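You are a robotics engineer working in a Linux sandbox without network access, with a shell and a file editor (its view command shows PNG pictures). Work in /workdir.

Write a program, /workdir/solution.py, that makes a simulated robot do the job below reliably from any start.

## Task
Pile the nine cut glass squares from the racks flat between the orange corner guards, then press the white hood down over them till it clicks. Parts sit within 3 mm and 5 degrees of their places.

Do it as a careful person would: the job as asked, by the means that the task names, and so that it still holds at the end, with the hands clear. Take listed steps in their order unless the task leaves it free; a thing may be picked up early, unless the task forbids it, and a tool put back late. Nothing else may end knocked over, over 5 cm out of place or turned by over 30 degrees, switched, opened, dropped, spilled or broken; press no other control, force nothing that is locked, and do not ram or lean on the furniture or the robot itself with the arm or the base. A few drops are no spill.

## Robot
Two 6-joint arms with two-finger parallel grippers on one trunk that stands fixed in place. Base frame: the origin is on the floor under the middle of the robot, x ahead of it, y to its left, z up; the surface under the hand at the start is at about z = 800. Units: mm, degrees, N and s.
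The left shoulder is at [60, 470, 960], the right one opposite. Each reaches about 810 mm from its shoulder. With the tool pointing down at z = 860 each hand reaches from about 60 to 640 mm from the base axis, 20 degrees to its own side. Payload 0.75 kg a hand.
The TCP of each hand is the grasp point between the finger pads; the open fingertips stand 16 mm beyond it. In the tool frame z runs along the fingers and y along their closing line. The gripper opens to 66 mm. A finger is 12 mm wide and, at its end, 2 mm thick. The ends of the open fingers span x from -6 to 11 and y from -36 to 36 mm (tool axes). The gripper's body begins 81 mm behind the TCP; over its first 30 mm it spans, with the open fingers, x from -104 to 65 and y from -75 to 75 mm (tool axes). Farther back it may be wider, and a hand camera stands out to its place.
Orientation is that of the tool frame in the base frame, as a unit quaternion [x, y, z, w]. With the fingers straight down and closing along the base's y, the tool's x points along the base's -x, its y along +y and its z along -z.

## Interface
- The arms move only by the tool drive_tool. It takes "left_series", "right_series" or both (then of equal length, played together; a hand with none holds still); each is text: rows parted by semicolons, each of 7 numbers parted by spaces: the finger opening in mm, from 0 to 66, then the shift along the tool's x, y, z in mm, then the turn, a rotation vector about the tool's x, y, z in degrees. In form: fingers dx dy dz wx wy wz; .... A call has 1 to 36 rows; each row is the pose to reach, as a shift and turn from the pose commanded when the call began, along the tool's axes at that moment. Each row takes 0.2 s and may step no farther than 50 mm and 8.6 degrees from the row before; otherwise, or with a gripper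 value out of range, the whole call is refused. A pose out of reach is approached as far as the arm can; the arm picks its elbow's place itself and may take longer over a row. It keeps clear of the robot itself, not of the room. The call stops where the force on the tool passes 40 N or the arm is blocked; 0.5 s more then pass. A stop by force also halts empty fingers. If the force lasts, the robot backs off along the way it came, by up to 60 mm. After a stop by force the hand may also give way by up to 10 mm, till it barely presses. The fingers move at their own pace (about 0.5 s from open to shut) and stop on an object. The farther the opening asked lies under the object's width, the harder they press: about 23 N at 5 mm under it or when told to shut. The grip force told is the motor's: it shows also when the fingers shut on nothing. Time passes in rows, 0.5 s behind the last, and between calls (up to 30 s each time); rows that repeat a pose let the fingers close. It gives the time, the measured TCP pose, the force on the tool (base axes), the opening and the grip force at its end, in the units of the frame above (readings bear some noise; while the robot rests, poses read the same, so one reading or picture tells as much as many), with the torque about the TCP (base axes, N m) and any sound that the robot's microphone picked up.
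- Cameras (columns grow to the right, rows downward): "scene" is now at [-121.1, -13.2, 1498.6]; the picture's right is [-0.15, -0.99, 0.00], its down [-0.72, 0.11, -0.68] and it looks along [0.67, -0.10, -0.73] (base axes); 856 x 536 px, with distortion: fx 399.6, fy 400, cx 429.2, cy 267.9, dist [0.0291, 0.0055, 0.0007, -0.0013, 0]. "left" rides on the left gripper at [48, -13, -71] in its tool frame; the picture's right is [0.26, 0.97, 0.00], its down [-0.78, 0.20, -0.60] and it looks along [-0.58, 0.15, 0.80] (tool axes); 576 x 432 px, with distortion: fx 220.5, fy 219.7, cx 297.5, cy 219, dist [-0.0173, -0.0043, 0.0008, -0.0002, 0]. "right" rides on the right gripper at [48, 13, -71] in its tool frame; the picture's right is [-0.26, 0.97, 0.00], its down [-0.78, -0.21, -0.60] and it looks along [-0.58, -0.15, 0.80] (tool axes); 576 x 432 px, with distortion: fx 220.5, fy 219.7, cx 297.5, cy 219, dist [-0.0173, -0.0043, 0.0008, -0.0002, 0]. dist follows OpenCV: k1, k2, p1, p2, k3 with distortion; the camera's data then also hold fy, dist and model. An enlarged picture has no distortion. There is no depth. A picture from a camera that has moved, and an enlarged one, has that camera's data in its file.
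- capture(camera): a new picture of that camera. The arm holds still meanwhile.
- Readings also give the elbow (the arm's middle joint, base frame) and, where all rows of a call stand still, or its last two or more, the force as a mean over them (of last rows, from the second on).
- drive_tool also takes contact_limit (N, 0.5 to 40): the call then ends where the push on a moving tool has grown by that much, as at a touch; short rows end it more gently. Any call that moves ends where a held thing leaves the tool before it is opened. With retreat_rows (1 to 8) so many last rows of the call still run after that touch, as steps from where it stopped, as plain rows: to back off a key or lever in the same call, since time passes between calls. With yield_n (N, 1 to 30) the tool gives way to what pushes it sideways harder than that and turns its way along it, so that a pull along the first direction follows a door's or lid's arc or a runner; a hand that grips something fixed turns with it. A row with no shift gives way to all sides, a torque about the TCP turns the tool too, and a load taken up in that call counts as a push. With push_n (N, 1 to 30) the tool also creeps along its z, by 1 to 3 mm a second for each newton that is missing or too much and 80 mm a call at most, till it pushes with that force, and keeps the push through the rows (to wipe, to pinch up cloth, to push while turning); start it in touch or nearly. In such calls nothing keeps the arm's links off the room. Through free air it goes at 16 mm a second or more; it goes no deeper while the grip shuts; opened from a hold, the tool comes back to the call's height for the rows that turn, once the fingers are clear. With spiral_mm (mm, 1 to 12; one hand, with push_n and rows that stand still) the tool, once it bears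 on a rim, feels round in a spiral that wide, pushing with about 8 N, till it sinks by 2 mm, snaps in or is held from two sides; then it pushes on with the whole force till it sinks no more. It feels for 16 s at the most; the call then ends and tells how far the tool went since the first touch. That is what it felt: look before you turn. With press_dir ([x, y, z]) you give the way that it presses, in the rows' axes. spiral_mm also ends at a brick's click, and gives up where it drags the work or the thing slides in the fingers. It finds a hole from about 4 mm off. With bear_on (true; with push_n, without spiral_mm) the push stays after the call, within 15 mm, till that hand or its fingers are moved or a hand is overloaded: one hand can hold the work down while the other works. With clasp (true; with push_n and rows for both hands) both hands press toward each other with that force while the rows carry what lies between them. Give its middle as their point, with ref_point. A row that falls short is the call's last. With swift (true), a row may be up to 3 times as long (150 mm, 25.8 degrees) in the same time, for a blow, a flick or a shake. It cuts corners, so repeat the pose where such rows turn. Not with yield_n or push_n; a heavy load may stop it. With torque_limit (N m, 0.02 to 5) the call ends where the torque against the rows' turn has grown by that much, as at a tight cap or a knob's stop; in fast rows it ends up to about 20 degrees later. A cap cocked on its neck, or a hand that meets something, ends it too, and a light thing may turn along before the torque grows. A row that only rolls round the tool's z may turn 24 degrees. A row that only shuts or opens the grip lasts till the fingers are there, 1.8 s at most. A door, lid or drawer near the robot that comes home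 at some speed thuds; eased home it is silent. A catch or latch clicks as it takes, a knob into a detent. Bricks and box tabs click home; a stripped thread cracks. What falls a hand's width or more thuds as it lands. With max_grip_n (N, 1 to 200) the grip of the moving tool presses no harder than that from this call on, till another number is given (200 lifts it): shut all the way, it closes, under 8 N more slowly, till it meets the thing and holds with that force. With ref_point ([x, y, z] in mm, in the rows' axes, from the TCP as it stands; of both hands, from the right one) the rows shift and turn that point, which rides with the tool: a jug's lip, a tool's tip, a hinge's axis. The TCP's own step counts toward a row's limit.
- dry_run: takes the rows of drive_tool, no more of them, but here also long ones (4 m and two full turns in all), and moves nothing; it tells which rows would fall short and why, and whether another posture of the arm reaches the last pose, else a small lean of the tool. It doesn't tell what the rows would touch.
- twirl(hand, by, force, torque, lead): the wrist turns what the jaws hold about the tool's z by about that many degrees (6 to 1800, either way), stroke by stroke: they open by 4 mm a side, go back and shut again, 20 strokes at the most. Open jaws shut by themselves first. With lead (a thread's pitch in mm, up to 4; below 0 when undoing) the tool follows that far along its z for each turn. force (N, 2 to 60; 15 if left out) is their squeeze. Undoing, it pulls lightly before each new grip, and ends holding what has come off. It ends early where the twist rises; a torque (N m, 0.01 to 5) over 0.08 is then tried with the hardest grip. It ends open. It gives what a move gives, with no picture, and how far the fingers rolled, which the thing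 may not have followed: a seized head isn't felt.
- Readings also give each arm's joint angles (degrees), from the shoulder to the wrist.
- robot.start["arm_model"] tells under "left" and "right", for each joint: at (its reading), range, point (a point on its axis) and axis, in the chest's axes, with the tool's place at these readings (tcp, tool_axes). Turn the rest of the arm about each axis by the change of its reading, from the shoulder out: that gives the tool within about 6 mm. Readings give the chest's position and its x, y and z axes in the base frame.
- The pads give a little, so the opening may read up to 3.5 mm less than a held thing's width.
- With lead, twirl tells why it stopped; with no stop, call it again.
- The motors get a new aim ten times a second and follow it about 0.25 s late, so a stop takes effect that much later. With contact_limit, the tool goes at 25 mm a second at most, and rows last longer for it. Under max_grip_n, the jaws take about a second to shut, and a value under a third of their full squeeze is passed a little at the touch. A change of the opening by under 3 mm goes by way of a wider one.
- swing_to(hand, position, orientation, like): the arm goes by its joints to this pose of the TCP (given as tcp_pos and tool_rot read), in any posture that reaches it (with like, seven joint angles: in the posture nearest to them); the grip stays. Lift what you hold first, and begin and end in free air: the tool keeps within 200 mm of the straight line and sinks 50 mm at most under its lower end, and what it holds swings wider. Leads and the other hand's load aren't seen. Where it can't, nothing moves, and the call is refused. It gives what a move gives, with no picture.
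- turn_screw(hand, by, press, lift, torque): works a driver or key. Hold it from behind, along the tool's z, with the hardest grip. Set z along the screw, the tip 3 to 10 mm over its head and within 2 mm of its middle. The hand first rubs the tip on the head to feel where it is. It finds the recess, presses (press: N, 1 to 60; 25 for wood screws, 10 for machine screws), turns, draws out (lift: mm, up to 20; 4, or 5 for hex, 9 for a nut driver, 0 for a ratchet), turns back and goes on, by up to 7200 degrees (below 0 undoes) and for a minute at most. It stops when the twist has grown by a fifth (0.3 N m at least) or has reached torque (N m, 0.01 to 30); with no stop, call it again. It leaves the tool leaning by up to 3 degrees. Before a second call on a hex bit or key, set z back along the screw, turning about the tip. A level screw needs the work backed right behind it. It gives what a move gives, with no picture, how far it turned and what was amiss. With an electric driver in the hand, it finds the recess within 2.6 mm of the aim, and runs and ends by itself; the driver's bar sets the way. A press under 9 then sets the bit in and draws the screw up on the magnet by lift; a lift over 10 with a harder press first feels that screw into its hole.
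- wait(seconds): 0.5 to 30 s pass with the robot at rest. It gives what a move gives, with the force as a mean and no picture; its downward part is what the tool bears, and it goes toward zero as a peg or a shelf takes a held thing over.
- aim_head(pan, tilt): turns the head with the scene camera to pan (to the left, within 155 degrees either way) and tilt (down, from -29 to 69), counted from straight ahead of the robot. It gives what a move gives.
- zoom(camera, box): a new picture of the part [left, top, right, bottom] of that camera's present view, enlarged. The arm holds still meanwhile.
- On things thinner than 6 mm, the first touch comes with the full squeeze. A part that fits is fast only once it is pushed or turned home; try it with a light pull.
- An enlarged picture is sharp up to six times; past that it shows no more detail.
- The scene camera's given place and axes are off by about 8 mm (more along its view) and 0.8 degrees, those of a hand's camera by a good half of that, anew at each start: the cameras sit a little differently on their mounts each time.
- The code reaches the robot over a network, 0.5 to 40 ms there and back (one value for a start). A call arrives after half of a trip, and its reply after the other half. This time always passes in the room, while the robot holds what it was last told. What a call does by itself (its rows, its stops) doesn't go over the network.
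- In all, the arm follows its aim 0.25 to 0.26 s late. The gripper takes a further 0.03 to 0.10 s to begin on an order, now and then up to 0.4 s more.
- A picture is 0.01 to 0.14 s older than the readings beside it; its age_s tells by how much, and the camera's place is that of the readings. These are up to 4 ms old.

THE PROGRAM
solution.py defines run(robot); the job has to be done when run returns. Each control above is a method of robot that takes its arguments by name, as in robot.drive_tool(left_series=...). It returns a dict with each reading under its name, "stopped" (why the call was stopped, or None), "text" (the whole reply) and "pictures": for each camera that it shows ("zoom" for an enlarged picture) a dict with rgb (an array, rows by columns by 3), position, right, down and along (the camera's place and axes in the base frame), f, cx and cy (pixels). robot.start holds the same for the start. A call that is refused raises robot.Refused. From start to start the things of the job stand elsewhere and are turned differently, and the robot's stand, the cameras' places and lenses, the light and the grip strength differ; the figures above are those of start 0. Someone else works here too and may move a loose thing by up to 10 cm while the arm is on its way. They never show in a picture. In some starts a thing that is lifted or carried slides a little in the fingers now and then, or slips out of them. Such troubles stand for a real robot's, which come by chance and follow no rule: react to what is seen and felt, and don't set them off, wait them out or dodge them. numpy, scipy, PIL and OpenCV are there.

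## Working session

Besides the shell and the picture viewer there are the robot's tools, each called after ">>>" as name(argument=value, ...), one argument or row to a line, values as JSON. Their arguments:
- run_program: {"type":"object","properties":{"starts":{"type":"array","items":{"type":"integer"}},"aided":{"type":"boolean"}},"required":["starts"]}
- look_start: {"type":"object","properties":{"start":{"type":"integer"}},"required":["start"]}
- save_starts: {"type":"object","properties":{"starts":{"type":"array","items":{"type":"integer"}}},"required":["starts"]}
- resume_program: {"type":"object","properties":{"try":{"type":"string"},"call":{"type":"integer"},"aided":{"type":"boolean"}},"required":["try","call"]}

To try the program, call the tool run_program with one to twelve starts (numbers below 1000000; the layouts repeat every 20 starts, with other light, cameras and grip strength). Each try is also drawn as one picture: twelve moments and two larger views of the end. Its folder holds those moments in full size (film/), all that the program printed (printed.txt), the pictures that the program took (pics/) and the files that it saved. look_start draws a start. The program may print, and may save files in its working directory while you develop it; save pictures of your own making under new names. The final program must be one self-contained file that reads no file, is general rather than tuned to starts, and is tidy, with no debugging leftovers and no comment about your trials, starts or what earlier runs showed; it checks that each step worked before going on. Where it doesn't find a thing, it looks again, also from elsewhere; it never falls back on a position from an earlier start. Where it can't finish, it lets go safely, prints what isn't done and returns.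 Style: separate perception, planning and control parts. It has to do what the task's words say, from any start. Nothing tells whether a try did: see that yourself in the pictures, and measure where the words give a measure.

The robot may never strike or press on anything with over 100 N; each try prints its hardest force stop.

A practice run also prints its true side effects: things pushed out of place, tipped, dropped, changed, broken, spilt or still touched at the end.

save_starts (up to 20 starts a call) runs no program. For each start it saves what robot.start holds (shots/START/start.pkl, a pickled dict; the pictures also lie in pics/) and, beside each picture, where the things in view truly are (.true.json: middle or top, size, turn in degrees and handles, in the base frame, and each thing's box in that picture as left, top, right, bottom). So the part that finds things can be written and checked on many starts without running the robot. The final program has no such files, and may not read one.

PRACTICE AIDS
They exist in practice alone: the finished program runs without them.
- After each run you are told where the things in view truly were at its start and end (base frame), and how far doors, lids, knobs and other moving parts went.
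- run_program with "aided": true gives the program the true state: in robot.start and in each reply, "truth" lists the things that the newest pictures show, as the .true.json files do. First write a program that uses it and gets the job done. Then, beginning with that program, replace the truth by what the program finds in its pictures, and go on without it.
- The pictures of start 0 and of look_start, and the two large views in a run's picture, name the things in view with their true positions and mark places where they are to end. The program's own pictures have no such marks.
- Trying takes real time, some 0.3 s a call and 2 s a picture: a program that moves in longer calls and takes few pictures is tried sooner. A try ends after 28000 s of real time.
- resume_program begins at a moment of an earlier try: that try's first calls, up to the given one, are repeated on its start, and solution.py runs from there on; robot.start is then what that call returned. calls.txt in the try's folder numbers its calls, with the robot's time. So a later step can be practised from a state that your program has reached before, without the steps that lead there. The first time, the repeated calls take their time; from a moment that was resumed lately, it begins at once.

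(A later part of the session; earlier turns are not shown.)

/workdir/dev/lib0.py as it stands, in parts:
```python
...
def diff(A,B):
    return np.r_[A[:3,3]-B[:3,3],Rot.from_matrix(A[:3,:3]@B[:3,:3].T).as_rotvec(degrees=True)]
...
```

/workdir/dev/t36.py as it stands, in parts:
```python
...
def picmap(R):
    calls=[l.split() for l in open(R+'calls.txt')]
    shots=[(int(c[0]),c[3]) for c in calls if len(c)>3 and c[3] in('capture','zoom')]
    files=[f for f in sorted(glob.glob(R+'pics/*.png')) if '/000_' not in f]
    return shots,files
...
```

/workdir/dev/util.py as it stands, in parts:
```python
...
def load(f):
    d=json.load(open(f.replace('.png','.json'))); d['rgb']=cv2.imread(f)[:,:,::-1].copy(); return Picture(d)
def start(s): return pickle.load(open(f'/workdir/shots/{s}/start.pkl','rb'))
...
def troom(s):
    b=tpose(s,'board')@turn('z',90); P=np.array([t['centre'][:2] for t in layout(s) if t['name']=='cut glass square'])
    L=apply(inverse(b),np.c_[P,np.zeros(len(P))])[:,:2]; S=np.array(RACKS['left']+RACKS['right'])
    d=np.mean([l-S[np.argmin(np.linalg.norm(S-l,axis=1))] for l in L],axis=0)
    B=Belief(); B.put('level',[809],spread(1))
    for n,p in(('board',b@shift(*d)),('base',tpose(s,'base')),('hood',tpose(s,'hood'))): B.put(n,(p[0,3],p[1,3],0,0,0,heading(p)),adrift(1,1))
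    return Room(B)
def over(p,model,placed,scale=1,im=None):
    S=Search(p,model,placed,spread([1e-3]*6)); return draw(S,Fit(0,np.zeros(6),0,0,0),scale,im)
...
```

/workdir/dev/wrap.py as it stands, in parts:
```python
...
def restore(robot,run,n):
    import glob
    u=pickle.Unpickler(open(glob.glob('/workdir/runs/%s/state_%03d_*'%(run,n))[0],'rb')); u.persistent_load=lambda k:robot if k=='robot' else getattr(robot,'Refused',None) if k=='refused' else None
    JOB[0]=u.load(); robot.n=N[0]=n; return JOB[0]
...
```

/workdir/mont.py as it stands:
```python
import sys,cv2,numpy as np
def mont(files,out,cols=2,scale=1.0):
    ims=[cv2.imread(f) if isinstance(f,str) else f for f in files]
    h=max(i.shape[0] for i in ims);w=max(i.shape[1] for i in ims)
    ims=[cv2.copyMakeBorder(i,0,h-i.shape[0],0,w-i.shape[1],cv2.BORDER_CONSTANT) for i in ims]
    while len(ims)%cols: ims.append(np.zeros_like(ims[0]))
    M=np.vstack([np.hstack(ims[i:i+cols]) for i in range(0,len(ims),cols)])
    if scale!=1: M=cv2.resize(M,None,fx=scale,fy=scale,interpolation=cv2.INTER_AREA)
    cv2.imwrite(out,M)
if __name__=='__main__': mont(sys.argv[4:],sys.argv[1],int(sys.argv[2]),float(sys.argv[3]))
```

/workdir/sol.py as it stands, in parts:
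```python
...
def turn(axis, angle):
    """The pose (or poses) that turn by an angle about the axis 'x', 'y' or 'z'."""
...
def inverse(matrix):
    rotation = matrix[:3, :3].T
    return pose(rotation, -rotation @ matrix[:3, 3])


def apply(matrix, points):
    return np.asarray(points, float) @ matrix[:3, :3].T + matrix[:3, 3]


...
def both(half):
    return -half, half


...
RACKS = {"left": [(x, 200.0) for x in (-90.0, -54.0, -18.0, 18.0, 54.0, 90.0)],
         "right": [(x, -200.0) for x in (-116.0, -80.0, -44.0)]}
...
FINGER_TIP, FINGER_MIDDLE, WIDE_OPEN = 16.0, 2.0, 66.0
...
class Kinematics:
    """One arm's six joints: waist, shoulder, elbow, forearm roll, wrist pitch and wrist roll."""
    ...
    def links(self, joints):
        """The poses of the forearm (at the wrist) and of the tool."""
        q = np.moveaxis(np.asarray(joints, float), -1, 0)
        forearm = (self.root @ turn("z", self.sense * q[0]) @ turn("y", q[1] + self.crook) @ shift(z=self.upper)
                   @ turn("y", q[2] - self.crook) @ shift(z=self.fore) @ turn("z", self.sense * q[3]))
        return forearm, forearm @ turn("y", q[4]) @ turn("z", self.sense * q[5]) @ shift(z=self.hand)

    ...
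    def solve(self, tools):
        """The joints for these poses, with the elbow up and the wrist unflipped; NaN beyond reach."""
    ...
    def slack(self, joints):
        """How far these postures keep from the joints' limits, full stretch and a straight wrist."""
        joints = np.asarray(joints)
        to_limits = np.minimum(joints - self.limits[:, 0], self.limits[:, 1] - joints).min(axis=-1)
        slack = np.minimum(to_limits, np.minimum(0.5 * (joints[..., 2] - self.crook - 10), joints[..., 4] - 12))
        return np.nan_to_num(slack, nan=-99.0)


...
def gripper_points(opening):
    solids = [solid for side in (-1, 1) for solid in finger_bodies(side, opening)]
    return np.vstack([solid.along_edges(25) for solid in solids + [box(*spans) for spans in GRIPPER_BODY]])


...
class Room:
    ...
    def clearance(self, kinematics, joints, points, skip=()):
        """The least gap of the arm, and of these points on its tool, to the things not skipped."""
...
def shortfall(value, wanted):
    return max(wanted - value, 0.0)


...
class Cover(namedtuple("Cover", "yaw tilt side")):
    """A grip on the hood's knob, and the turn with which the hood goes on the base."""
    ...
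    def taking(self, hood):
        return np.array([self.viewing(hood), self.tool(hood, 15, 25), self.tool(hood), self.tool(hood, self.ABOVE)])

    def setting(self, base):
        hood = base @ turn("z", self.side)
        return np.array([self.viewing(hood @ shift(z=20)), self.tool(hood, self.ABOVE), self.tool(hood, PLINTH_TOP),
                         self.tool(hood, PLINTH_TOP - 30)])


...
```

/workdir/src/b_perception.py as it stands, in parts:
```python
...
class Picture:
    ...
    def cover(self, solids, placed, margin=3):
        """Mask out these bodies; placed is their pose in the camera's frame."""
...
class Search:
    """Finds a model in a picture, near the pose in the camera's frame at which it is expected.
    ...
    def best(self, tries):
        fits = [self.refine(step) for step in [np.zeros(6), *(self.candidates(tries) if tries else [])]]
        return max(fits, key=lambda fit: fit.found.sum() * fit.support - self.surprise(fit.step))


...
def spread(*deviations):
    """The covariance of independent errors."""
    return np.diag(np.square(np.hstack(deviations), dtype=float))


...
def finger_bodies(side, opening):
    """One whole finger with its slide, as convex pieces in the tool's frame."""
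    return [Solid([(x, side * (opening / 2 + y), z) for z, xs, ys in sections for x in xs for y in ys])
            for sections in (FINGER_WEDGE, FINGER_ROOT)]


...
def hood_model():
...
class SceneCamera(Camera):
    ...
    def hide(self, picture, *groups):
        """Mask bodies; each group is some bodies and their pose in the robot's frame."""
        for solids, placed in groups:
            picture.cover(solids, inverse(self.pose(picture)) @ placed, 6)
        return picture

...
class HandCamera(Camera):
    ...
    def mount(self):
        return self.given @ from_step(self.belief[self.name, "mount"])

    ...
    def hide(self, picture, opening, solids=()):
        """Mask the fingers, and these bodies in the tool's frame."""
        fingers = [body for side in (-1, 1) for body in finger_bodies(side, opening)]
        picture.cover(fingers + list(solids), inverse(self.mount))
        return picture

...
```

View /workdir/pics/m.png

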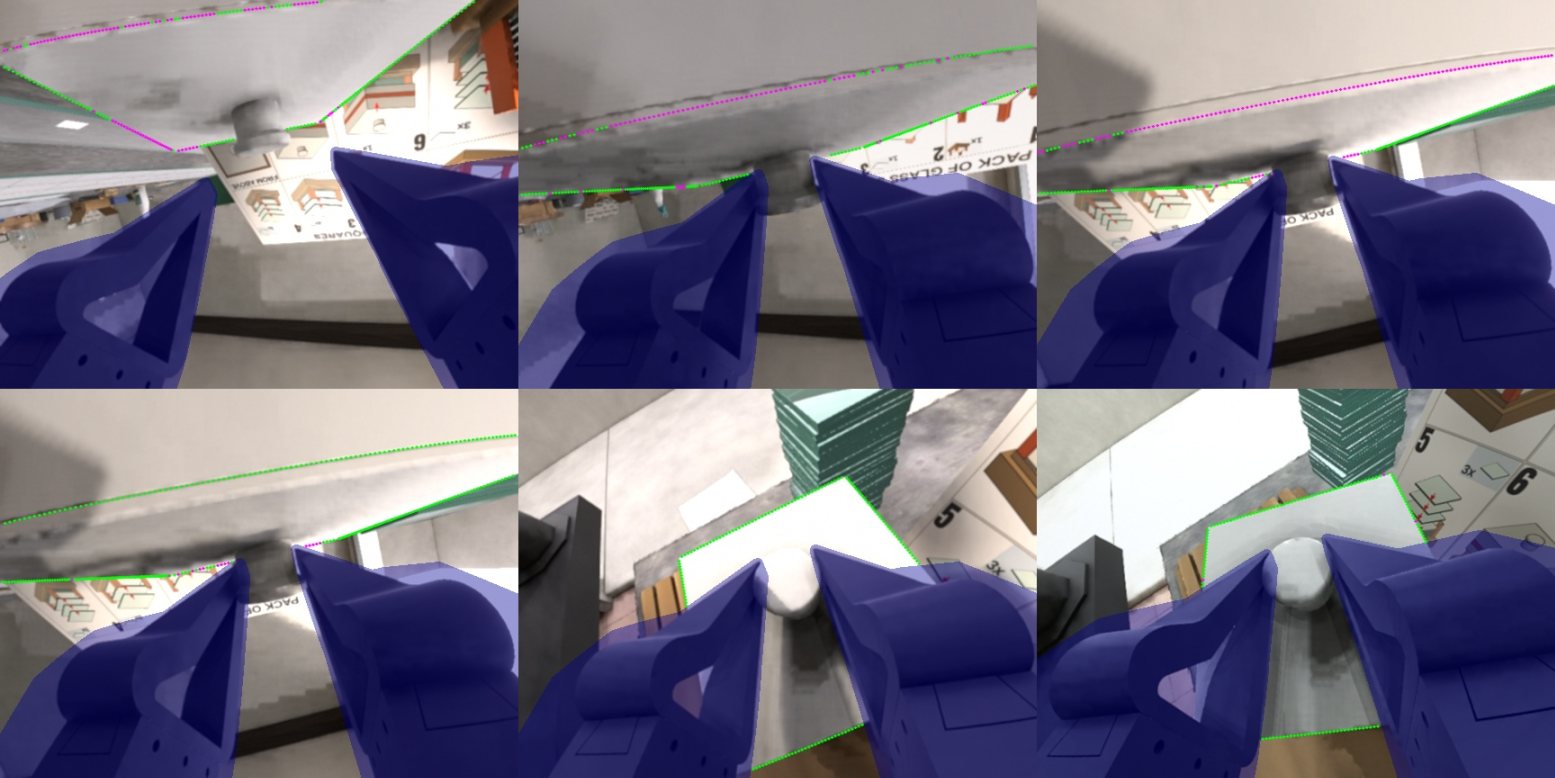

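```bash
cd /workdir && cat > dev/t50.py <<'E'
import glob,re,sys
for R in sorted(glob.glob('/workdir/runs/0[2-4]*')):
    try: L=open(R+'/log.txt').read().split('\n')
    except: continue
    k=[i for i,l in enumerate(L) if ' COVER ' in l]
    if not k: continue
    out=[]; i0=k[0]
    plans=[]
    for l in L[i0:]:
        m=re.search(r'COVER \(np.float64\(([\d.]+)\), Cover\(yaw=(\d+), tilt=(-?\d+), side=(\d+)',l)
        if m: plans.append((float(m[1]),int(m[2]),int(m[3]),int(m[4]))); continue
        if plans: c=min(plans); out.append('|%.0f y%d t%d'%c[:3]); plans=[]; up=0
        m=re.search(r'contact move, off \[(\S+) (\S+) (\S+)\]',l)
        if m and last_base: out.append(m[3])
        last_base=(' base ' in l and 'held' not in l) or 'TRUE' in l
        if 'SAID' in l and 'Done' not in l: out.append('('+l.split('SAID')[1][10:45]+')')
    s=int(R.split('start')[1]); print(R[-12:].strip('/'),s%20,' '.join(out[:14]))
E
python3 dev/t50.py | sort -k2,2n | cut -c1-200
```

```text
022_start20 0 |17 y210 t30 -1.1
035_start100 0 |17 y210 t30 18.4 0.3
038_start300 0 |17 y210 t30 1.0
042_start500 0 |17 y210 t30 -1.0
022_start21 1 |37 y270 t50 1.1
037_start201 1 |38 y270 t50 1.7
038_start321 1 |37 y270 t50 (there is no free way for the right ) (there is no free way for the right ) |39 y345 t-50 -3.1
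039_start441 1 |37 y270 t50 -0.1
026_start42 2 |13 y345 t-15 1.6
034_start42 2 |12 y345 t-15 (INJECTED hood.) (INJECTED hood.) |13 y75 t-15 19.5 -0.3
039_start402 2 |14 y345 t-15 0.2
s/021_start2 2 |11 y270 t15 4.8
022_start23 3 |27 y150 t50 0.3
026_start43 3 |27 y150 t50 1.9
035_start103 3 |27 y150 t50 1.7
038_start303 3 |27 y150 t50 0.2
042_start503 3 |27 y150 t50 0.9
022_start24 4 |16 y285 t15 3.2
039_start404 4 |16 y285 t15 1.1
022_start25 5 |57 y15 t-60 17.0 (the hood has not clicked.)
037_start205 5 |58 y15 t-60 5.5
038_start325 5 |58 y15 t-60 0.2
042_start505 5 |57 y15 t-60 0.8
026_start46 6 |11 y240 t15 2.0
039_start406 6 |12 y195 t15 -0.1
026_start27 7 |17 y300 t30 1.1
035_start107 7 |17 y300 t30 -1.0
038_start307 7 |17 y300 t30 0.3
042_start507 7 |17 y300 t30 -0.2
026_start48 8 |11 y315 t15 4.4
039_start408 8 |11 y315 t15 3.2
033_start49 9 |44 y165 t50 1.2
034_start49 9 |45 y165 t50 (the hood is not where it was.) |48 y345 t-60 (INJECTED hood.) |54 y165 t60 (INJECTED hood.) 16.7 2.0 (the hood does not go over the guard) |59 y345 t-60 (the left arm was s
039_start409 9 |47 y165 t50 11.4 18.2 0.5
s/021_start9 9 |44 y165 t50 0.8
022_start30 10 |11 y195 t15 0.7
026_start50 10 |11 y135 t15 2.2
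035_start110 10 |11 y195 t15 0.8
038_start310 10 |11 y135 t15 1.3
042_start510 10 |11 y225 t15 2.0
026_start51 11 |22 y135 t40 1.6
039_start411 11 |22 y150 t40 0.5
022_start32 12 |52 y270 t60 2.3
035_start112 12 |58 y150 t60 -2.2
038_start312 12 |57 y270 t60 5.6
042_start512 12 |56 y270 t60 9.2 8.2 (SVD did not converge.) (SVD did not converge.) (SVD did not converge.) (SVD did not converge.) (SVD did not converge.) (SVD did not converge.) (SVD did not conver
022_start33 13 |18 y45 t-30 -0.5
035_start113 13 |18 y45 t-30 -0.8
038_start313 13 |18 y60 t-30 -1.4
042_start513 13 |18 y45 t-30 1.3
026_start54 14 |6 y270 t0 (the base is not where it was.) |6 y285 t0 (the fingers do not get round the kn) |6 y180 t0 (the fingers do not get round the kn) |5 y300 t0 (the right arm was stopped: stopp
032_start54 14 |5 y270 t0 (INJECTED hood.) (INJECTED hood.) |5 y285 t0 6.6
039_start414 14 |7 y270 t0 -0.4
042_start514 14 |5 y270 t0 2.1
042_start534 14 |6 y270 t0 -0.6
022_start35 15 |22 y285 t40 -0.1
035_start115 15 |22 y285 t40 0.4
039_start315 15 |22 y285 t40 1.8
039_start335 15 |22 y285 t40 2.0
022_start36 16 |25 y60 t-40 2.0
035_start116 16 |24 y60 t-40 1.0
038_start316 16 |25 y60 t-40 3.3
042_start516 16 |25 y60 t-40 1.2
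026_start57 17 |17 y315 t30 0.2
035_start117 17 |17 y225 t30 1.8
038_start317 17 |17 y225 t30 -1.9
039_start457 17 |17 y225 t30 1.5
021_start18 18 |34 y15 t-60 0.3
026_start58 18 |34 y15 t-60 1.6
033_start58 18 |34 y15 t-60 -0.9
034_start58 18 |34 y15 t-60 (INJECTED hood.) (INJECTED hood.) |36 y75 t-60 14.7 1.2
039_start418 18 |34 y15 t-60 -1.9
042_start518 18 |34 y15 t-60 (the load cannot be brought in line ) 3.5 (the hood does not go over the guard) |32 y255 t60 14.6 2.2
026_start39 19 |17 y240 t30 0.8
035_start119 19 |17 y240 t30 0.9
038_start319 19 |17 y240 t30 1.2
042_start519 19 |17 y240 t30 1.3
```

```bash
cd /workdir && for r in 042_start512 042_start518 039_start409 035_start100 042_start505 039_start441; do n=$(awk '/COVER/{c=1} c&&/held change/{h=1} h&&/ base \[.*sup/{print $1; exit}' runs/$r/log.txt); printf "runs/$r/o%03d_base.jpg " $n; done > /tmp/f; cat /tmp/f; python3 mont.py pics/m.png 3 0.6 $(cat /tmp/f)
```

```text
runs/042_start512/o320_base.jpg runs/042_start518/o301_base.jpg runs/039_start409/o305_base.jpg runs/035_start100/o312_base.jpg runs/042_start505/o328_base.jpg runs/039_start441/o302_base.jpg 
```

View /workdir/pics/m.png

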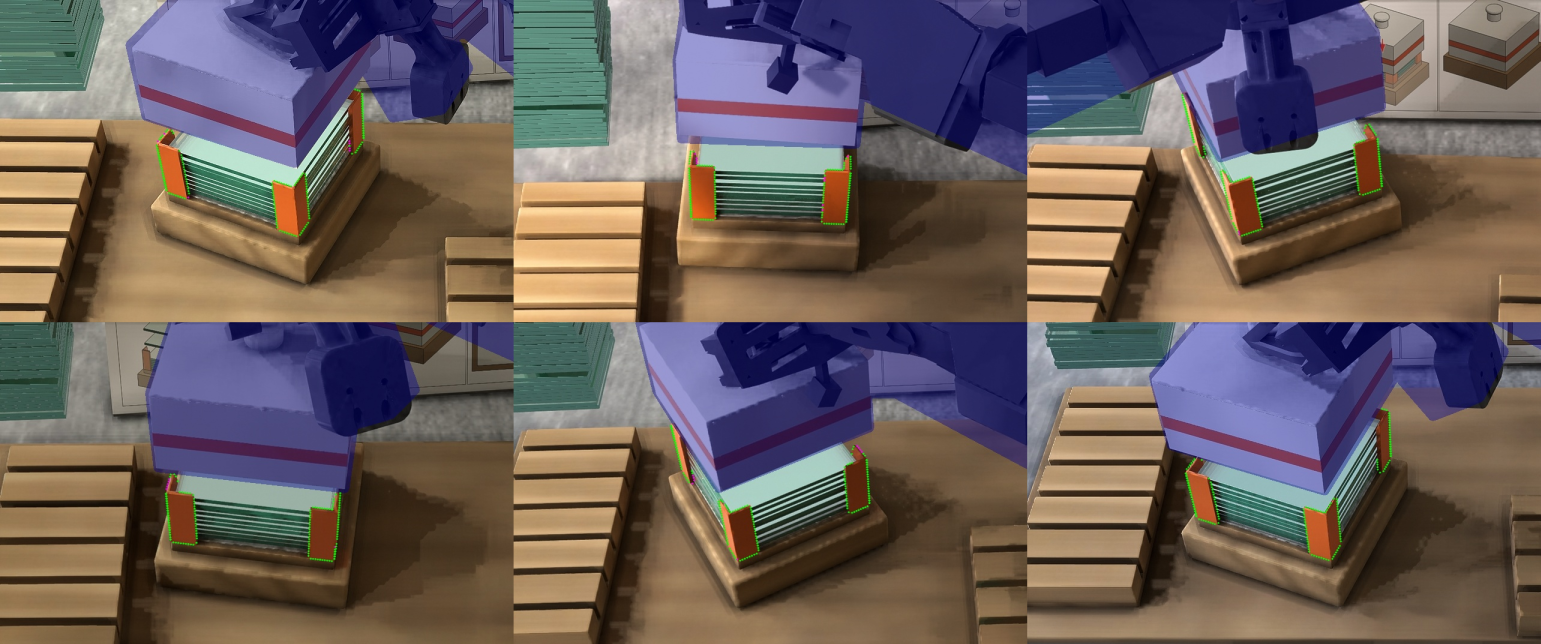

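```bash
cd /workdir && cat dev/t36.py | head -30; for r in runs/02[1-6]*; do awk -v r=$r '/COVER/{c=1} c&&/TRUE/{print r, $0}' $r/log.txt 2>/dev/null | head -2 | tail -1; done | cut -c1-120; ls runs/042_start512/state*hood*; ls runs/022_start20/ | grep -v jpg | head -50 | tr '\n' ' '
```

```text
from util import *
def picmap(R):
    calls=[l.split() for l in open(R+'calls.txt')]
    shots=[(int(c[0]),c[3]) for c in calls if len(c)>3 and c[3] in('capture','zoom')]
    files=[f for f in sorted(glob.glob(R+'pics/*.png')) if '/000_' not in f]
    return shots,files
def piles(pattern='03[1-9]*'):
    for R in sorted(glob.glob('/workdir/runs/%s/'%pattern)):
        if not os.path.exists(R+'fits.pkl'): continue
        shots,files=picmap(R)
        if len(shots)!=len(files): print(R,len(shots),len(files)); continue
        M=dict(zip([s[0] for s in shots],files))
        for f in pickle.load(open(R+'fits.pkl','rb')):
            if f['name']=='pile' and f['n'] in M:
                p=load(M[f['n']])
                if abs(p.focal[0]-f['f'])>.1: print('mismatch',R,f['n']); continue
                p.clear=np.unpackbits(f['clear'])[:p.clear.size].reshape(p.clear.shape)
                yield R.split('/')[-2],f,p
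if __name__=='__main__':
    n=0
    for r,f,p in piles(): n+=1
    print(n)
runs/022_start20 272 TRUE-believed [1.6 1.6 -0.0] base at [436.0, -11.0, 858.0] 171.0 depth 0
runs/022_start21 270 TRUE-believed [-0.1 -0.2 -0.6] base at [457.0, 107.0, 858.0] 159.0 depth 0
runs/022_start23 276 TRUE-believed [2.5 -0.4 0.9] base at [361.0, 146.0, 858.0] -117.0 depth 0
runs/022_start24 296 TRUE-believed [1.1 0.4 -0.1] base at [458.0, -71.0, 858.0] 138.0 depth 0
runs/022_start25 282 TRUE-believed [1.9 1.8 -2.0] base at [503.0, 118.0, 858.0] -60.0 depth 0
runs/022_start30 283 TRUE-believed [1.6 -0.3 -0.7] base at [386.0, -32.0, 858.0] 78.0 depth 0
runs/022_start32 286 TRUE-believed [-1.3 -3.0 -1.0] base at [521.0, 117.0, 858.0] 157.0 depth 0
runs/022_start33 263 TRUE-believed [0.1 1.4 -1.0] base at [328.0, 68.0, 858.0] -87.0 depth 0
runs/022_start35 260 TRUE-believed [-1.0 0.6 -0.5] base at [327.0, 96.0, 858.0] -18.0 depth 0
runs/022_start36 277 TRUE-believed [1.7 0.7 -0.1] base at [463.0, 34.0, 858.0] -1.0 depth 0
runs/026_start27 293 TRUE-believed [0.1 2.7 -1.0] base at [413.0, 11.0, 858.0] -137.0 depth 0
runs/026_start39 309 TRUE-believed [-1.0 1.4 -2.0] base at [467.0, -36.0, 858.0] 16.0 depth 0
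runs/026_start42 301 TRUE-believed [-0.7 0.9 -1.3] base at [466.0, -93.0, 858.0] -30.0 depth 0
runs/026_start43 277 TRUE-believed [-1.5 -0.5 -0.4] base at [361.0, 146.0, 858.0] -117.0 depth 0
runs/026_start46 286 TRUE-believed [0.2 -0.5 -1.4] base at [410.0, -43.0, 858.0] 16.0 depth 0
runs/026_start48 300 TRUE-believed [1.3 1.0 -0.4] base at [352.0, -36.0, 858.0] 68.0 depth 0
runs/026_start50 301 TRUE-believed [0.1 -0.2 -2.2] base at [386.0, -32.0, 858.0] 78.0 depth 0
runs/026_start51 289 TRUE-believed [0.8 0.8 -1.2] base at [358.0, 78.0, 858.0] -108.0 depth 0
runs/026_start57 294 TRUE-believed [0.7 1.8 -0.7] base at [403.0, -8.0, 858.0] -133.0 depth 0
runs/026_start58 286 TRUE-believed [-0.0 0.7 -1.2] base at [578.0, -32.0, 858.0] -3.0 depth 0
runs/042_start512/state_305_take_hood.pkl
runs/042_start512/state_317_set_hood.pkl
calls.txt film.png fits.pkl log.txt moves.pkl printed.txt solution.py state_009_take_pane.pkl state_019_lay_pane.pkl state_035_check_pile.pkl state_037_take_pane.pkl state_044_lay_pane.pkl state_060_check_pile.pkl state_062_take_pane.pkl state_070_lay_pane.pkl state_088_check_pile.pkl state_090_take_pane.pkl state_099_lay_pane.pkl state_115_check_pile.pkl state_117_take_pane.pkl state_127_lay_pane.pkl state_143_check_pile.pkl state_145_take_pane.pkl state_153_lay_pane.pkl state_170_check_pile.pkl state_172_take_pane.pkl state_182_lay_pane.pkl state_200_check_pile.pkl state_202_take_pane.pkl state_210_lay_pane.pkl state_226_check_pile.pkl state_228_take_pane.pkl state_236_lay_pane.pkl state_252_check_pile.pkl state_254_take_hood.pkl state_265_set_hood.pkl state_274_press_hood.pkl state_279_check_hood.pkl 
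```

```bash
cd /workdir && cat > dev/t51.py <<'E'
import os; os.chdir('/tmp')
import sys; sys.path.insert(0,'/workdir/dev')
from t36 import *
import re,wrap
Search.best=Search.best.__wrapped__
class Fake:
    Refused=KeyError
def cases(pattern):
  for R in sorted(glob.glob('/workdir/runs/%s/'%pattern)):
    S=sorted(glob.glob(R+'state_*_set_hood.pkl'))
    if not S or not os.path.exists(R+'fits.pkl'): continue
    run=R.split('/')[-2]; n0=int(S[0].split('state_')[1][:3])
    try: job=wrap.restore(Fake(),run,n0)
    except Exception as e: print(run,'no restore',e); continue
    F=[f for f in pickle.load(open(R+'fits.pkl','rb')) if f['n']>n0]; M=pickle.load(open(R+'moves.pkl','rb'))
    b=[f for f in F if f['name']=='base'][0]; h=[f for f in F if f['name']=='hood'][0]
    shots,files=picmap(R); P=dict(zip([s[0] for s in shots],files))
    if b['n'] not in P: continue
    joints=[m for m in M if m['n']<b['n']][-1]['end']
    arm=job.arm; held=arm.camera.mount@h['pose']; tool=arm.kinematics.tool(joints)
    L=[l for l in open(R+'log.txt') if l.split()[0].isdigit() and int(l.split()[0])>n0]
    T=[l for l in L if 'TRUE' in l and int(l.split()[0])>b['n']]
    true=np.array(re.search(r'\[(.*?)\]',T[0])[1].split(),float) if T else None
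    off=[re.search(r'off \[\S+ \S+ (\S+)\]',l)[1] for l in L if 'contact move' in l][:1]
    yield run,job,P[b['n']],b,joints,tool,held,true,off
def masks(arm,joints):
    forearm,tool=arm.kinematics.links(joints)
    hand=[box(*s) for s in GRIPPER_BODY]+[box(both(40),both(40),(-230,-81))]+[b for side in(-1,1) for b in finger_bodies(side,28)]
    return (hand,tool),([box(both(40),both(40),(-330,30))],forearm)
if __name__=='__main__':
  E=[];ims=[]
  for run,job,f,b,joints,tool,held,true,off in cases(sys.argv[1]):
    p=load(f); job.scene.hide(p,*masks(job.arm,joints))
    base=job.room.base; rel=inverse(base)@tool@held
    out=[]
    for d in (spread(2.5,2.5,1.2,1,1,1),):
        fit=Search(p,hood_model(),b['pose']@rel,d).best(3)
        seen=inverse(b['pose'])@fit.pose; side=turn('z',-job.cover.side)
        e=apply(side@seen,(0,0,46))-apply(side@rel,(0,0,46)); rim=apply(side@seen,(0,0,0))-apply(side@rel,(0,0,0))
        print(run,'t%d'%job.cover.tilt,'sup %.2f/%d'%(fit.support,fit.sought.sum()),e.round(1),'rim',rim.round(1),fit.step[3:].round(1),'sd',np.sqrt(np.diag(fit.doubt)).round(1),'true',true,off)
        if true is not None: E.append((true,true-e))
    ims.append(over(p,hood_model(),fit.pose)); cv2.imwrite('/tmp/h_%s.jpg'%run,ims[-1])
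  if E: E=np.array(E); print('rms before/after',np.sqrt((E**2).mean(axis=0)),'mean',E.mean(axis=0))
E
export OMP_NUM_THREADS=1; python3 dev/t51.py '02[26]*' 2>&1 | cut -c1-190
```

```text
(no output)
```

```bash
cd /workdir && export OMP_NUM_THREADS=1; python3 - <<'E'
import sys; sys.path.insert(0,'/workdir/dev')
from t36 import *
for r in ('022_start20','026_start27','042_start512'):
    R='/workdir/runs/%s/'%r
    s,f=picmap(R); print(len(s),len(f),s[-3:]); print(open(R+'calls.txt').read()[:400])
E
du -sh runs; df -h /workdir | tail -1
```

```text
80 0 [(268, 'zoom'), (272, 'capture'), (282, 'zoom')]
1 3.1 s swing_to
2 3.1 s capture
3 6.3 s swing_to
4 6.3 s capture
5 8.0 s aim_head
6 8.0 s capture
7 8.2 s zoom
8 15.5 s zoom
9 22.4 s zoom
10 40.2 s drive_tool
11 40.2 s capture
12 46.3 s drive_tool
13 46.3 s capture
14 48.3 s drive_tool
15 50.0 s drive_tool
16 52.2 s drive_tool
17 53.7 s drive_tool
18 54.6 s drive_tool
19 59.2 s drive_tool
20 62.5 s drive_tool
21 62.5 s capture
22 63.1 s zoom
23
98 0 [(291, 'zoom'), (293, 'capture'), (302, 'zoom')]
1 2.8 s swing_to
2 2.8 s capture
3 5.8 s swing_to
4 5.8 s capture
5 7.1 s aim_head
6 7.1 s capture
7 7.2 s zoom
8 11.7 s zoom
9 16.4 s zoom
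10 30.6 s drive_tool
11 30.7 s capture
12 34.1 s drive_tool
13 34.1 s capture
14 35.8 s drive_tool
15 37.6 s drive_tool
16 39.7 s drive_tool
17 39.7 s capture
18 41.4 s drive_tool
19 41.4 s capture
20 46.2 s drive_tool
21 50.0 s drive_tool
22 50.0 s capture
23
107 107 [(326, 'capture'), (335, 'capture'), (340, 'capture')]
1 2.1 s swing_to
2 3.5 s drive_tool
3 3.6 s capture
4 4.7 s drive_tool
5 4.7 s capture
6 12.1 s swing_to
7 13.5 s drive_tool
8 13.5 s capture
9 14.5 s drive_tool
10 14.5 s capture
11 21.4 s aim_head
12 21.4 s capture
13 21.5 s zoom
14 25.1 s zoom
15 29.3 s zoom
16 41.8 s drive_tool
17 41.8 s capture
18 45.0 s drive_tool
19 45.0 s capture
20 46.2 s drive_tool
21 47.9 s drive_tool
22 50.1 s drive_to
4.8G	runs
/dev/vda        252G  6.5G   75G   8% /
```

```bash
cd /workdir && export OMP_NUM_THREADS=1; python3 dev/t51.py '0[34]*' 2>&1 | sed 's/true None//' | cut -c1-170
```

```text
032_start54 t0 sup 1.00/385 [-2.4  1.8  0.7] rim [-1.7  1.4  0.7] [-0.5 -0.9  0.1] sd [0.4 0.3 0.6 0.3 0.2 0.2] true [ 0.8  1.5 -1.7] ['6.6']
033_start49 t50 sup 0.87/240 [-0.4 -0.9  1.1] rim [ 0.2 -0.9  1.1] [ 0.  -0.8  0.1] sd [0.9 0.3 0.8 0.2 0.4 0.2] true [ 1.  -1.3  0.9] ['1.2']
033_start58 t-60 sup 0.98/254 [-1.6 -0.4  0.2] rim [-2.2 -0.3  0.2] [ 0.2  0.7 -0. ] sd [0.9 0.4 0.8 0.3 0.6 0.4] true [ 1.1 -0.6 -1.3] ['-0.9']
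034_start42 t-15 sup 0.92/443 [-3.1 -1.4 -0. ] rim [-2.9 -1.6 -0. ] [-0.3 -0.2  0.1] sd [0.6 0.2 0.7 0.2 0.3 0.1] true [-1.4 -0.5 -1.7] ['19.5']
034_start49 t60 sup 0.94/122 [-0.2 -1.3  1.1] rim [-0.4 -1.4  1.1] [-0.1  0.3 -0.3] sd [1.2 0.7 0.9 0.5 0.7 0.5] true [ 2.8 -1.6  0.1] ['16.7']
034_start58 t-60 sup 0.99/349 [-0.9 -0.9  1.1] rim [-0.3 -0.9  1.1] [-0.  -0.8 -0.1] sd [0.8 0.4 0.7 0.3 0.3 0.3] true [ 0.9 -1.  -0. ] ['14.7']
035_start100 t30 sup 0.94/324 [-0.6  0.4  1.2] rim [0.8 0.5 1.2] [ 0.1 -1.8  0.1] sd [0.7 0.4 0.8 0.4 0.3 0.3] true [ 2.3  0.8 -1. ] ['18.4']
035_start103 t50 sup 0.88/137 [-0.7 -1.3  0.2] rim [-0.8 -0.4  0.2] [1.2 0.1 0.1] sd [1.1 0.7 1.1 0.6 0.6 0.4] true [ 0.8 -2.3  0.5] ['1.7']
035_start107 t30 sup 0.91/454 [-1.4  0.3 -0.4] rim [-1.3  0.7 -0.4] [ 0.5 -0.1  0.2] sd [0.4 0.4 0.6 0.2 0.2 0.1] true [-0.7  1.4 -1.3] ['-1.0']
035_start110 t15 sup 0.90/484 [-0.1  1.9  0.6] rim [-0.6  0.4  0.6] [-1.8  0.6 -0.1] sd [0.1 0.5 0.6 0.2 0.2 0.1] true [ 0.3 -0.9 -1.9] ['0.8']
035_start112 t60 sup 0.00/0 [ 0. -0.  0.] rim [ 0. -0.  0.] [0. 0. 0.] sd [2.5 2.5 1.2 1.  1.  1. ] true [ 2.   0.4 -1.4] ['-2.2']
035_start113 t-30 sup 1.00/370 [-2.9 -0.2  0.4] rim [-1.6 -0.3  0.4] [-0.1 -1.5 -0.1] sd [0.5 0.3 0.6 0.2 0.2 0.2] true [ 1.  -0.4 -1.8] ['-0.8']
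035_start115 t40 sup 0.99/449 [-1.3 -0.3  1. ] rim [-0.7 -0.3  1. ] [ 0.  -0.8 -0.1] sd [0.4 0.2 0.6 0.2 0.2 0.1] true [ 0.   1.6 -1.6] ['0.4']
035_start116 t-40 sup 0.96/359 [-2.7 -0.   1.2] rim [-1.7 -0.3  1.2] [-0.4 -1.3  0.4] sd [0.7 0.3 0.7 0.3 0.3 0.3] true [ 0.3  0.5 -0.1] ['1.0']
035_start117 t30 sup 0.86/444 [-0.3  2.5 -0.2] rim [-0.5  2.2 -0.2] [-0.4  0.2  0.1] sd [0.4 0.4 0.6 0.3 0.2 0.1] true [ 0.9  2.2 -1.8] ['1.8']
035_start119 t30 sup 0.90/462 [-2.2  1.2  0.1] rim [-1.   0.7  0.2] [-0.6 -1.5  0. ] sd [0.6 0.2 0.7 0.2 0.2 0.1] true [ 0.4 -0.  -2.1] ['0.9']
037_start201 t50 sup 0.87/411 [-0.9 -0.7 -0.1] rim [-0.9 -0.5 -0.1] [0.3 0.1 0.4] sd [0.6 0.5 0.7 0.2 0.3 0.1] true [ 1.3 -0.  -1.3] ['1.7']
037_start205 t-60 sup 0.83/329 [-0.3  0.8  0.7] rim [-0.2  0.8  0.7] [-0.  -0.2  1.1] sd [1.  0.3 0.9 0.2 0.4 0.1] true [ 1.4 -0.1 -1.3] ['5.5']
038_start300 t30 sup 0.95/326 [-1.8 -0.2  1.1] rim [-0.9 -0.3  1.1] [-0.1 -1.2  0.1] sd [0.7 0.4 0.7 0.3 0.3 0.3]  ['1.0']
038_start303 t50 sup 0.89/136 [ 0.8  1.4 -0. ] rim [ 0.6  2.  -0. ] [ 0.7  0.2 -0.2] sd [1.1 0.7 1.1 0.5 0.6 0.4]  ['0.2']
038_start307 t30 sup 0.98/456 [-1.4 -0.3 -0.3] rim [-1.4  0.  -0.3] [ 0.5 -0.   0.2] sd [0.4 0.4 0.6 0.2 0.2 0.1]  ['0.3']
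038_start310 t15 sup 0.93/388 [-0.3  1.2  0.6] rim [-0.5 -0.   0.6] [-1.5  0.3  0. ] sd [0.3 0.5 0.7 0.2 0.2 0.2]  ['1.3']
038_start312 t60 sup 0.83/395 [-10.2  -5.5  -3.8] rim [-9.5 -6.3 -3.8] [-1.  -0.8  0.2] sd [0.8 0.6 1.  0.2 0.3 0.2]  ['5.6']
038_start313 t-30 sup 1.00/372 [-3.2  0.4  0. ] rim [-1.9  0.3  0. ] [-0.1 -1.6 -0.1] sd [0.4 0.2 0.6 0.2 0.2 0.2]  ['-1.4']
038_start316 t-40 sup 0.96/365 [-2.3  0.3  1.5] rim [-0.6  1.1  1.5] [ 1.  -2.1  0.1] sd [0.6 0.4 0.7 0.3 0.3 0.3]  ['3.3']
038_start317 t30 sup 0.93/443 [-0.2  0.7  0.2] rim [0.  0.6 0.2] [-0.1 -0.2  0.2] sd [0.4 0.4 0.6 0.2 0.2 0.1]  ['-1.9']
038_start319 t30 sup 0.89/468 [-3.4  2.2  0.4] rim [-2.7  1.8  0.4] [-0.6 -0.9  0.2] sd [0.6 0.2 0.7 0.2 0.2 0.1]  ['1.2']
038_start321 t50 sup 0.00/0 [0. 0. 0.] rim [0. 0. 0.] [0. 0. 0.] sd [2.5 2.5 1.2 1.  1.  1. ]  ['1.8']
038_start325 t-60 sup 0.96/331 [-2.3  1.9  0. ] rim [-2.1  2.2  0. ] [ 0.5 -0.3  0.4] sd [0.9 0.2 0.9 0.2 0.3 0.1]  ['0.2']
039_start315 t40 sup 0.98/447 [-2.3 -0.8  0.3] rim [-2.  -0.8  0.3] [-0.  -0.4  0.1] sd [0.4 0.3 0.6 0.2 0.2 0.1]  ['1.8']
039_start335 t40 sup 0.98/440 [-1.5 -0.1  1. ] rim [-1. -0.  1.] [ 0.1 -0.6  0.2] sd [0.4 0.3 0.6 0.2 0.2 0.1]  ['2.0']
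039_start402 t-15 sup 0.86/449 [-0.8  3.4 -0.1] rim [-0.7  3.2 -0.1] [-0.2 -0.1  0.1] sd [0.2 0.7 0.7 0.3 0.2 0.1]  ['0.2']
039_start404 t15 sup 0.96/454 [-0.9  0.6  0.6] rim [-0.9  0.8  0.6] [0.2 0.1 0.3] sd [0.5 0.4 0.6 0.2 0.2 0.1]  ['1.1']
039_start406 t15 sup 0.97/438 [-1.2  2.8  0.8] rim [-0.7  2.6  0.9] [-0.2 -0.7  0.1] sd [0.7 0.2 0.8 0.2 0.2 0.1]  ['-0.1']
039_start408 t15 sup 0.86/471 [-1.9  0.1  1.6] rim [-2.5 -0.1  1.6] [-0.2  0.7  0. ] sd [0.5 0.1 0.6 0.2 0.4 0.1]  ['3.2']
039_start409 t50 sup 0.83/246 [-2.4 -0.9  0.4] rim [-1.5 -0.6  0.4] [ 0.4 -1.1  0.2] sd [0.9 0.3 0.8 0.2 0.4 0.2]  ['11.4']
039_start411 t40 sup 0.99/344 [0.1 3.5 0.1] rim [0.2 2.8 0.1] [-0.9 -0.2  0.3] sd [0.5 0.6 0.8 0.2 0.2 0.2]  ['0.5']
039_start414 t0 sup 0.98/399 [-3.2  2.   0.7] rim [-2.2  1.4  0.7] [-0.8 -1.2 -0.1] sd [0.4 0.2 0.6 0.3 0.2 0.2]  ['-0.4']
039_start418 t-60 sup 0.98/237 [-2.9  0.1 -0.6] rim [-3.5  0.  -0.6] [-0.1  0.6 -0.4] sd [0.9 0.4 0.8 0.3 0.6 0.4]  ['-1.9']
039_start441 t50 sup 0.88/413 [-2.6 -0.1 -0.3] rim [-2.6  0.  -0.3] [ 0.1 -0.1  0.2] sd [0.6 0.4 0.7 0.2 0.3 0.1]  ['-0.1']
039_start457 t30 sup 0.95/444 [-1.   0.8 -0.5] rim [-1.   0.6 -0.5] [-0.3  0.   0.2] sd [0.4 0.4 0.7 0.2 0.2 0.1]  ['1.5']
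042_start500 t30 sup 0.96/320 [-1.7  1.5  0.8] rim [-0.6  1.6  0.8] [ 0.1 -1.4  0.1] sd [0.6 0.4 0.7 0.4 0.3 0.3]  ['-1.0']
042_start503 t50 sup 0.89/126 [-1.3  0.7 -0.2] rim [-1.4  1.3 -0.2] [0.8 0.1 0.2] sd [1.2 0.7 1.1 0.6 0.6 0.4]  ['0.9']
042_start505 t-60 sup 0.95/331 [-2.6  0.6  0.1] rim [-2.3  0.8  0.1] [ 0.3 -0.4  0.9] sd [1.  0.3 0.9 0.2 0.3 0.1]  ['0.8']
042_start507 t30 sup 0.99/446 [-1.  -0.7 -0.5] rim [-0.8 -0.3 -0.5] [ 0.4 -0.2  0.2] sd [0.4 0.5 0.7 0.2 0.2 0.1]  ['-0.2']
042_start510 t15 sup 0.92/410 [-2.7 -0.5  0.7] rim [-1.9 -0.7  0.7] [-0.3 -1.   0.4] sd [0.5 0.2 0.6 0.2 0.2 0.2]  ['2.0']
042_start512 t60 sup 0.91/373 [-2.9 -3.6 -0.6] rim [-2.9 -2.4 -0.5] [ 1.5 -0.1  0.2] sd [0.7 0.6 0.8 0.2 0.3 0.2]  ['9.2']
042_start513 t-30 sup 1.00/369 [-3.3 -0.5  0.3] rim [-2.3 -0.7  0.3] [-0.3 -1.2 -0.2] sd [0.5 0.3 0.6 0.3 0.2 0.2]  ['1.3']
042_start514 t0 sup 0.99/402 [-3.9  1.4  0.4] rim [-2.7  0.7  0.5] [-0.8 -1.5 -0. ] sd [0.4 0.2 0.5 0.2 0.2 0.2]  ['2.1']
042_start516 t-40 sup 0.97/363 [-1.9  1.2  1.7] rim [-0.   1.9  1.7] [ 0.9 -2.4  0.3] sd [0.6 0.3 0.7 0.3 0.2 0.3]  ['1.2']
042_start518 t-60 sup 0.98/208 [ 0.2 -0.9  0. ] rim [-1.1 -0.3  0.1] [ 0.8  1.6 -1.8] sd [1.1 0.6 0.9 0.4 0.7 0.5]  ['0.2']
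042_start519 t30 sup 0.97/461 [-2.9  1.8  0.1] rim [-2.   1.6  0.1] [-0.2 -1.1  0.4] sd [0.6 0.2 0.7 0.2 0.2 0.1]  ['1.3']
042_start534 t0 sup 1.00/400 [-2.9  2.2  0.3] rim [-2.3  1.2  0.3] [-1.3 -0.8 -0.2] sd [0.4 0.2 0.6 0.3 0.2 0.2]  ['-0.6']
rms before/after [[1.28 1.17 1.37]
 [2.26 1.01 1.71]] mean [[ 0.84 -0.02 -1.04]
 [ 2.07 -0.1  -1.53]]
```

```bash
cd /workdir && export OMP_NUM_THREADS=1; cat > dev/t52.py <<'E'
from util import *
for s in (1,3,5,9,12,18,16,11):
    room=troom(s); room.racked={k:[] for k in RACKS}; room.piled=9
    for hand in RACKS:
        K=Kinematics(start(s),hand); row=[]
        for tilt in (0,-15,15,-30,30,-40,40,-50,50,-55,55,-60,60,65,70):
            covers=[Cover(y,tilt,sd) for y in range(0,360,15) for sd in (0,90,180,270)]
            J=K.solve([np.vstack([c.taking(room.hood),c.setting(room.base)]) for c in covers]); sl=K.slack(J).min(axis=1); tu=np.abs(np.diff(J,axis=1)).max(axis=(1,2))
            g=gripper_points(WIDE_OPEN); best=None
            for k in np.flatnonzero((sl>2)&(tu<120)):
                cl=min(room.clearance(K,J[k,:-1],g,("hood","knob")).min(),room.clearance(K,J[k,2],g[g[:,2]<-60]))
                if cl>6:
                    c=2*shortfall(sl[k],16)+abs(tilt)/2+tu[k]/40+shortfall(cl,18)
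                    if best is None or c<best[0]: best=(c,sl[k],cl,covers[k].yaw)
            if best: row.append('t%d: %.0f(sl%.0f cl%.0f y%d)'%(tilt,*best))
        print(s,hand,room.base[:2,3].round(),room.hood[:2,3].round(),'  '.join(row))
E
cd dev; python3 t52.py
```

```text
1 left [456. 107.] [ 557. -116.] 
1 right [456. 107.] [ 557. -116.] t-50: 39(sl11 cl16 y75)  t50: 37(sl11 cl18 y0)  t-55: 43(sl12 cl13 y150)  t55: 43(sl9 cl18 y0)  t-60: 55(sl5 cl16 y180)  t60: 52(sl6 cl18 y15)  t65: 53(sl8 cl16 y15)  t70: 56(sl9 cl12 y15)
3 left [361. 146.] [454. -68.] t-40: 36(sl10 cl16 y30)  t40: 40(sl8 cl17 y240)  t-50: 29(sl16 cl16 y15)  t50: 27(sl17 cl18 y240)  t-55: 35(sl16 cl13 y60)  t55: 31(sl15 cl18 y240)  t-60: 33(sl16 cl16 y0)  t60: 41(sl16 cl8 y255)  t65: 53(sl7 cl16 y165)  t70: 59(sl10 cl8 y165)
3 right [361. 146.] [454. -68.] t-40: 51(sl2 cl16 y90)  t-50: 33(sl14 cl16 y195)  t50: 30(sl14 cl18 y255)  t-55: 41(sl12 cl13 y210)  t55: 35(sl13 cl18 y30)  t-60: 41(sl16 cl9 y210)  t60: 34(sl16 cl15 y30)  t65: 58(sl5 cl16 y15)  t70: 62(sl7 cl12 y15)
5 left [502. 118.] [563. -91.] 
5 right [502. 118.] [563. -91.] t55: 55(sl3 cl18 y285)  t-60: 59(sl3 cl15 y105)  t60: 67(sl3 cl8 y285)
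9 left [570. 161.] [553. -31.] t-50: 41(sl10 cl16 y150)  t50: 40(sl10 cl18 y345)  t-55: 44(sl10 cl16 y165)  t55: 44(sl9 cl17 y345)  t-60: 42(sl11 cl16 y180)  t60: 49(sl12 cl8 y0)  t65: 62(sl4 cl13 y345)  t70: 65(sl7 cl8 y345)
9 right [570. 161.] [553. -31.] 
12 left [520. 118.] [552. -74.] t-55: 64(sl3 cl9 y45)  t55: 65(sl2 cl11 y225)  t-60: 63(sl5 cl9 y60)  t60: 61(sl6 cl8 y240)
12 right [520. 118.] [552. -74.] t65: 52(sl7 cl17 y0)  t70: 61(sl7 cl12 y0)
18 left [577. -31.] [ 556. -240.] 
18 right [577. -31.] [ 556. -240.] t-40: 42(sl6 cl16 y135)  t40: 41(sl6 cl17 y300)  t-50: 38(sl11 cl16 y120)  t50: 35(sl12 cl18 y285)  t-55: 33(sl15 cl16 y105)  t55: 29(sl15 cl18 y285)  t-60: 34(sl18 cl15 y105)  t60: 38(sl17 cl11 y345)  t65: 47(sl12 cl12 y270)  t70: 48(sl14 cl9 y270)
16 left [463.  34.] [ 452. -260.] 
16 right [463.  34.] [ 452. -260.] t-30: 44(sl4 cl16 y150)  t30: 41(sl4 cl17 y330)  t-40: 24(sl16 cl16 y150)  t40: 25(sl14 cl17 y345)  t-50: 28(sl17 cl16 y165)  t50: 26(sl16 cl18 y0)  t-55: 30(sl18 cl16 y180)  t55: 29(sl19 cl18 y0)  t-60: 33(sl21 cl16 y180)  t60: 31(sl21 cl18 y0)  t65: 35(sl23 cl17 y0)  t70: 42(sl24 cl12 y0)
11 left [357.  78.] [ 456. -117.] t-50: 46(sl8 cl16 y285)  t-55: 53(sl7 cl13 y315)  t55: 46(sl8 cl18 y135)  t-60: 49(sl11 cl9 y315)  t60: 48(sl12 cl9 y135)
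11 right [357.  78.] [ 456. -117.] t-30: 26(sl12 cl16 y345)  t30: 26(sl12 cl17 y150)  t-40: 23(sl19 cl16 y330)  t40: 22(sl16 cl17 y135)  t-50: 28(sl21 cl16 y315)  t50: 26(sl22 cl18 y135)  t-55: 31(sl17 cl16 y105)  t55: 29(sl23 cl18 y135)  t-60: 34(sl17 cl15 y105)  t60: 31(sl17 cl18 y285)  t65: 37(sl20 cl15 y285)  t70: 44(sl15 cl14 y225)
```

```bash
cd /workdir && grep -H "SAID" runs/0[2-4]*/log.txt | grep -v "Done:" | grep -v "042_start512" | sed 's/runs\///; s/\/log.txt//' | cut -c1-120 | awk '{k=$1; sub(/:.*/,"",k); if (k!=p) printf "\n%s:",k; p=k; n=$1; sub(/.*:/,"",n); $1="";$2=""; sub(/Setback: /,""); printf " %s%s",n,$0}' | cut -c1-330; grep -l . runs/03[6]*/printed.txt | xargs grep -H Setback | cut -c1-140
```

```text
020_start2: 37  the pane does not go in between the guards.
021_start18: 30  the pane does not stand on the pile. 216  reseating
021_start2: 224  the pane does not stand on the pile. 237  the board is not to be seen.
021_start9: 260  reseating
022_start23: 249  reseating
022_start25: 302  the hood has not clicked.
022_start27: 146  the load does not go past the guards' tops. 167  the load does not go past the guards' tops. 185  reseating 197  the last pane does not lie flat. 206  reseating 216  the last pane does not lie flat. 225  reseating 237  the last pane does not lie flat. 246  reseating 257  the last pane does not lie flat. 266  re
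022_start30: 253  reseating
022_start39: 15  the hood is not to be seen. 27  the hood is not to be seen. 39  the hood is not to be seen. 51  the hood is not to be seen. 63  the hood is not to be seen. 75  the hood is not to be seen. 87  the hood is not to be seen. 88  Not done: 9 of the 9 panes are not known to lie flat on the pile, and the hood is not kno
026_start49: 206  the pane does not stand on the pile. 207  there is no free way for the left arm. 208  there is no free way for the left arm. 208  there is no free way for the left arm. 208  there is no free way for the left arm. 208  there is no free way for the left arm. 208  there is no free way for the left arm. 208  The le
026_start54: 280  the base is not where it was. 305  the fingers do not get round the knob. 333  the fingers do not get round the knob. 358  the right arm was stopped: stopped in row 4 (right hand): the force on the tool passed its 387  the fingers do not get round the knob. 410  the right arm was stopped: stopped in row 9 (righ
032_start49: 38  the load does not show between the fingers. 56  the load does not show between the fingers. 78  the last pane does not lie flat. 87  the last pane does not lie flat. 96  the last pane does not lie flat. 105  the last pane does not lie flat. 114  the last pane does not lie flat. 115  Not done: 0 of the 9 panes we
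032_start54: 118  INJECTED lay. 124  INJECTED lay. 192  INJECTED slip 199  the load does not show between the fingers. 255  INJECTED base moved 261  the base is not where it was. 318  INJECTED hood moved 320  the hood is not where it was. 372  INJECTED lay. 378  INJECTED lay. 491  INJECTED hood. 496  INJECTED hood.
034_start42: 107  the pane does not go down between the guards. 156  the pane does not go down between the guards. 247  the pane does not go down between the guards. 296  the pane does not go down between the guards. 383  INJECTED lay. 390  INJECTED lay. 467  INJECTED slip 474  the load does not show between the fingers. 526  IN
034_start49: 105  INJECTED lay. 112  INJECTED lay. 175  INJECTED slip 182  the load does not show between the fingers. 235  INJECTED base moved 241  the base is not where it was. 306  INJECTED hood moved 311  the hood is not where it was. 357  INJECTED lay. 364  INJECTED lay. 475  the hood is not where it was. 497  INJECTED hood
034_start58: 104  INJECTED lay. 111  INJECTED lay. 176  INJECTED slip 183  the load does not show between the fingers. 235  INJECTED base moved 235  the pane cannot be laid as it is held. 292  INJECTED hood moved 294  the hood is not where it was. 342  INJECTED lay. 349  INJECTED lay. 490  INJECTED hood. 496  INJECTED hood.
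037_start201: 234  reseating 247  the last pane does not lie flat. 255  reseating 270  the last pane does not lie flat.
038_start321: 302  there is no free way for the right arm. 309  there is no free way for the right arm.
039_start335: 249  the load does not show between the fingers.
039_start411: 255  the board is not where it was.
042_start518: 315  the load cannot be brought in line with the guards. 329  the hood does not go over the guards.
runs/036_start201/printed.txt:Setback: the board is not where it was.
runs/036_start201/printed.txt:Setback: the right arm was stopped: stopped in row 11 (right hand): the held thing left the tool; the commande
runs/036_start205/printed.txt:Setback: the hood has not clicked.
```

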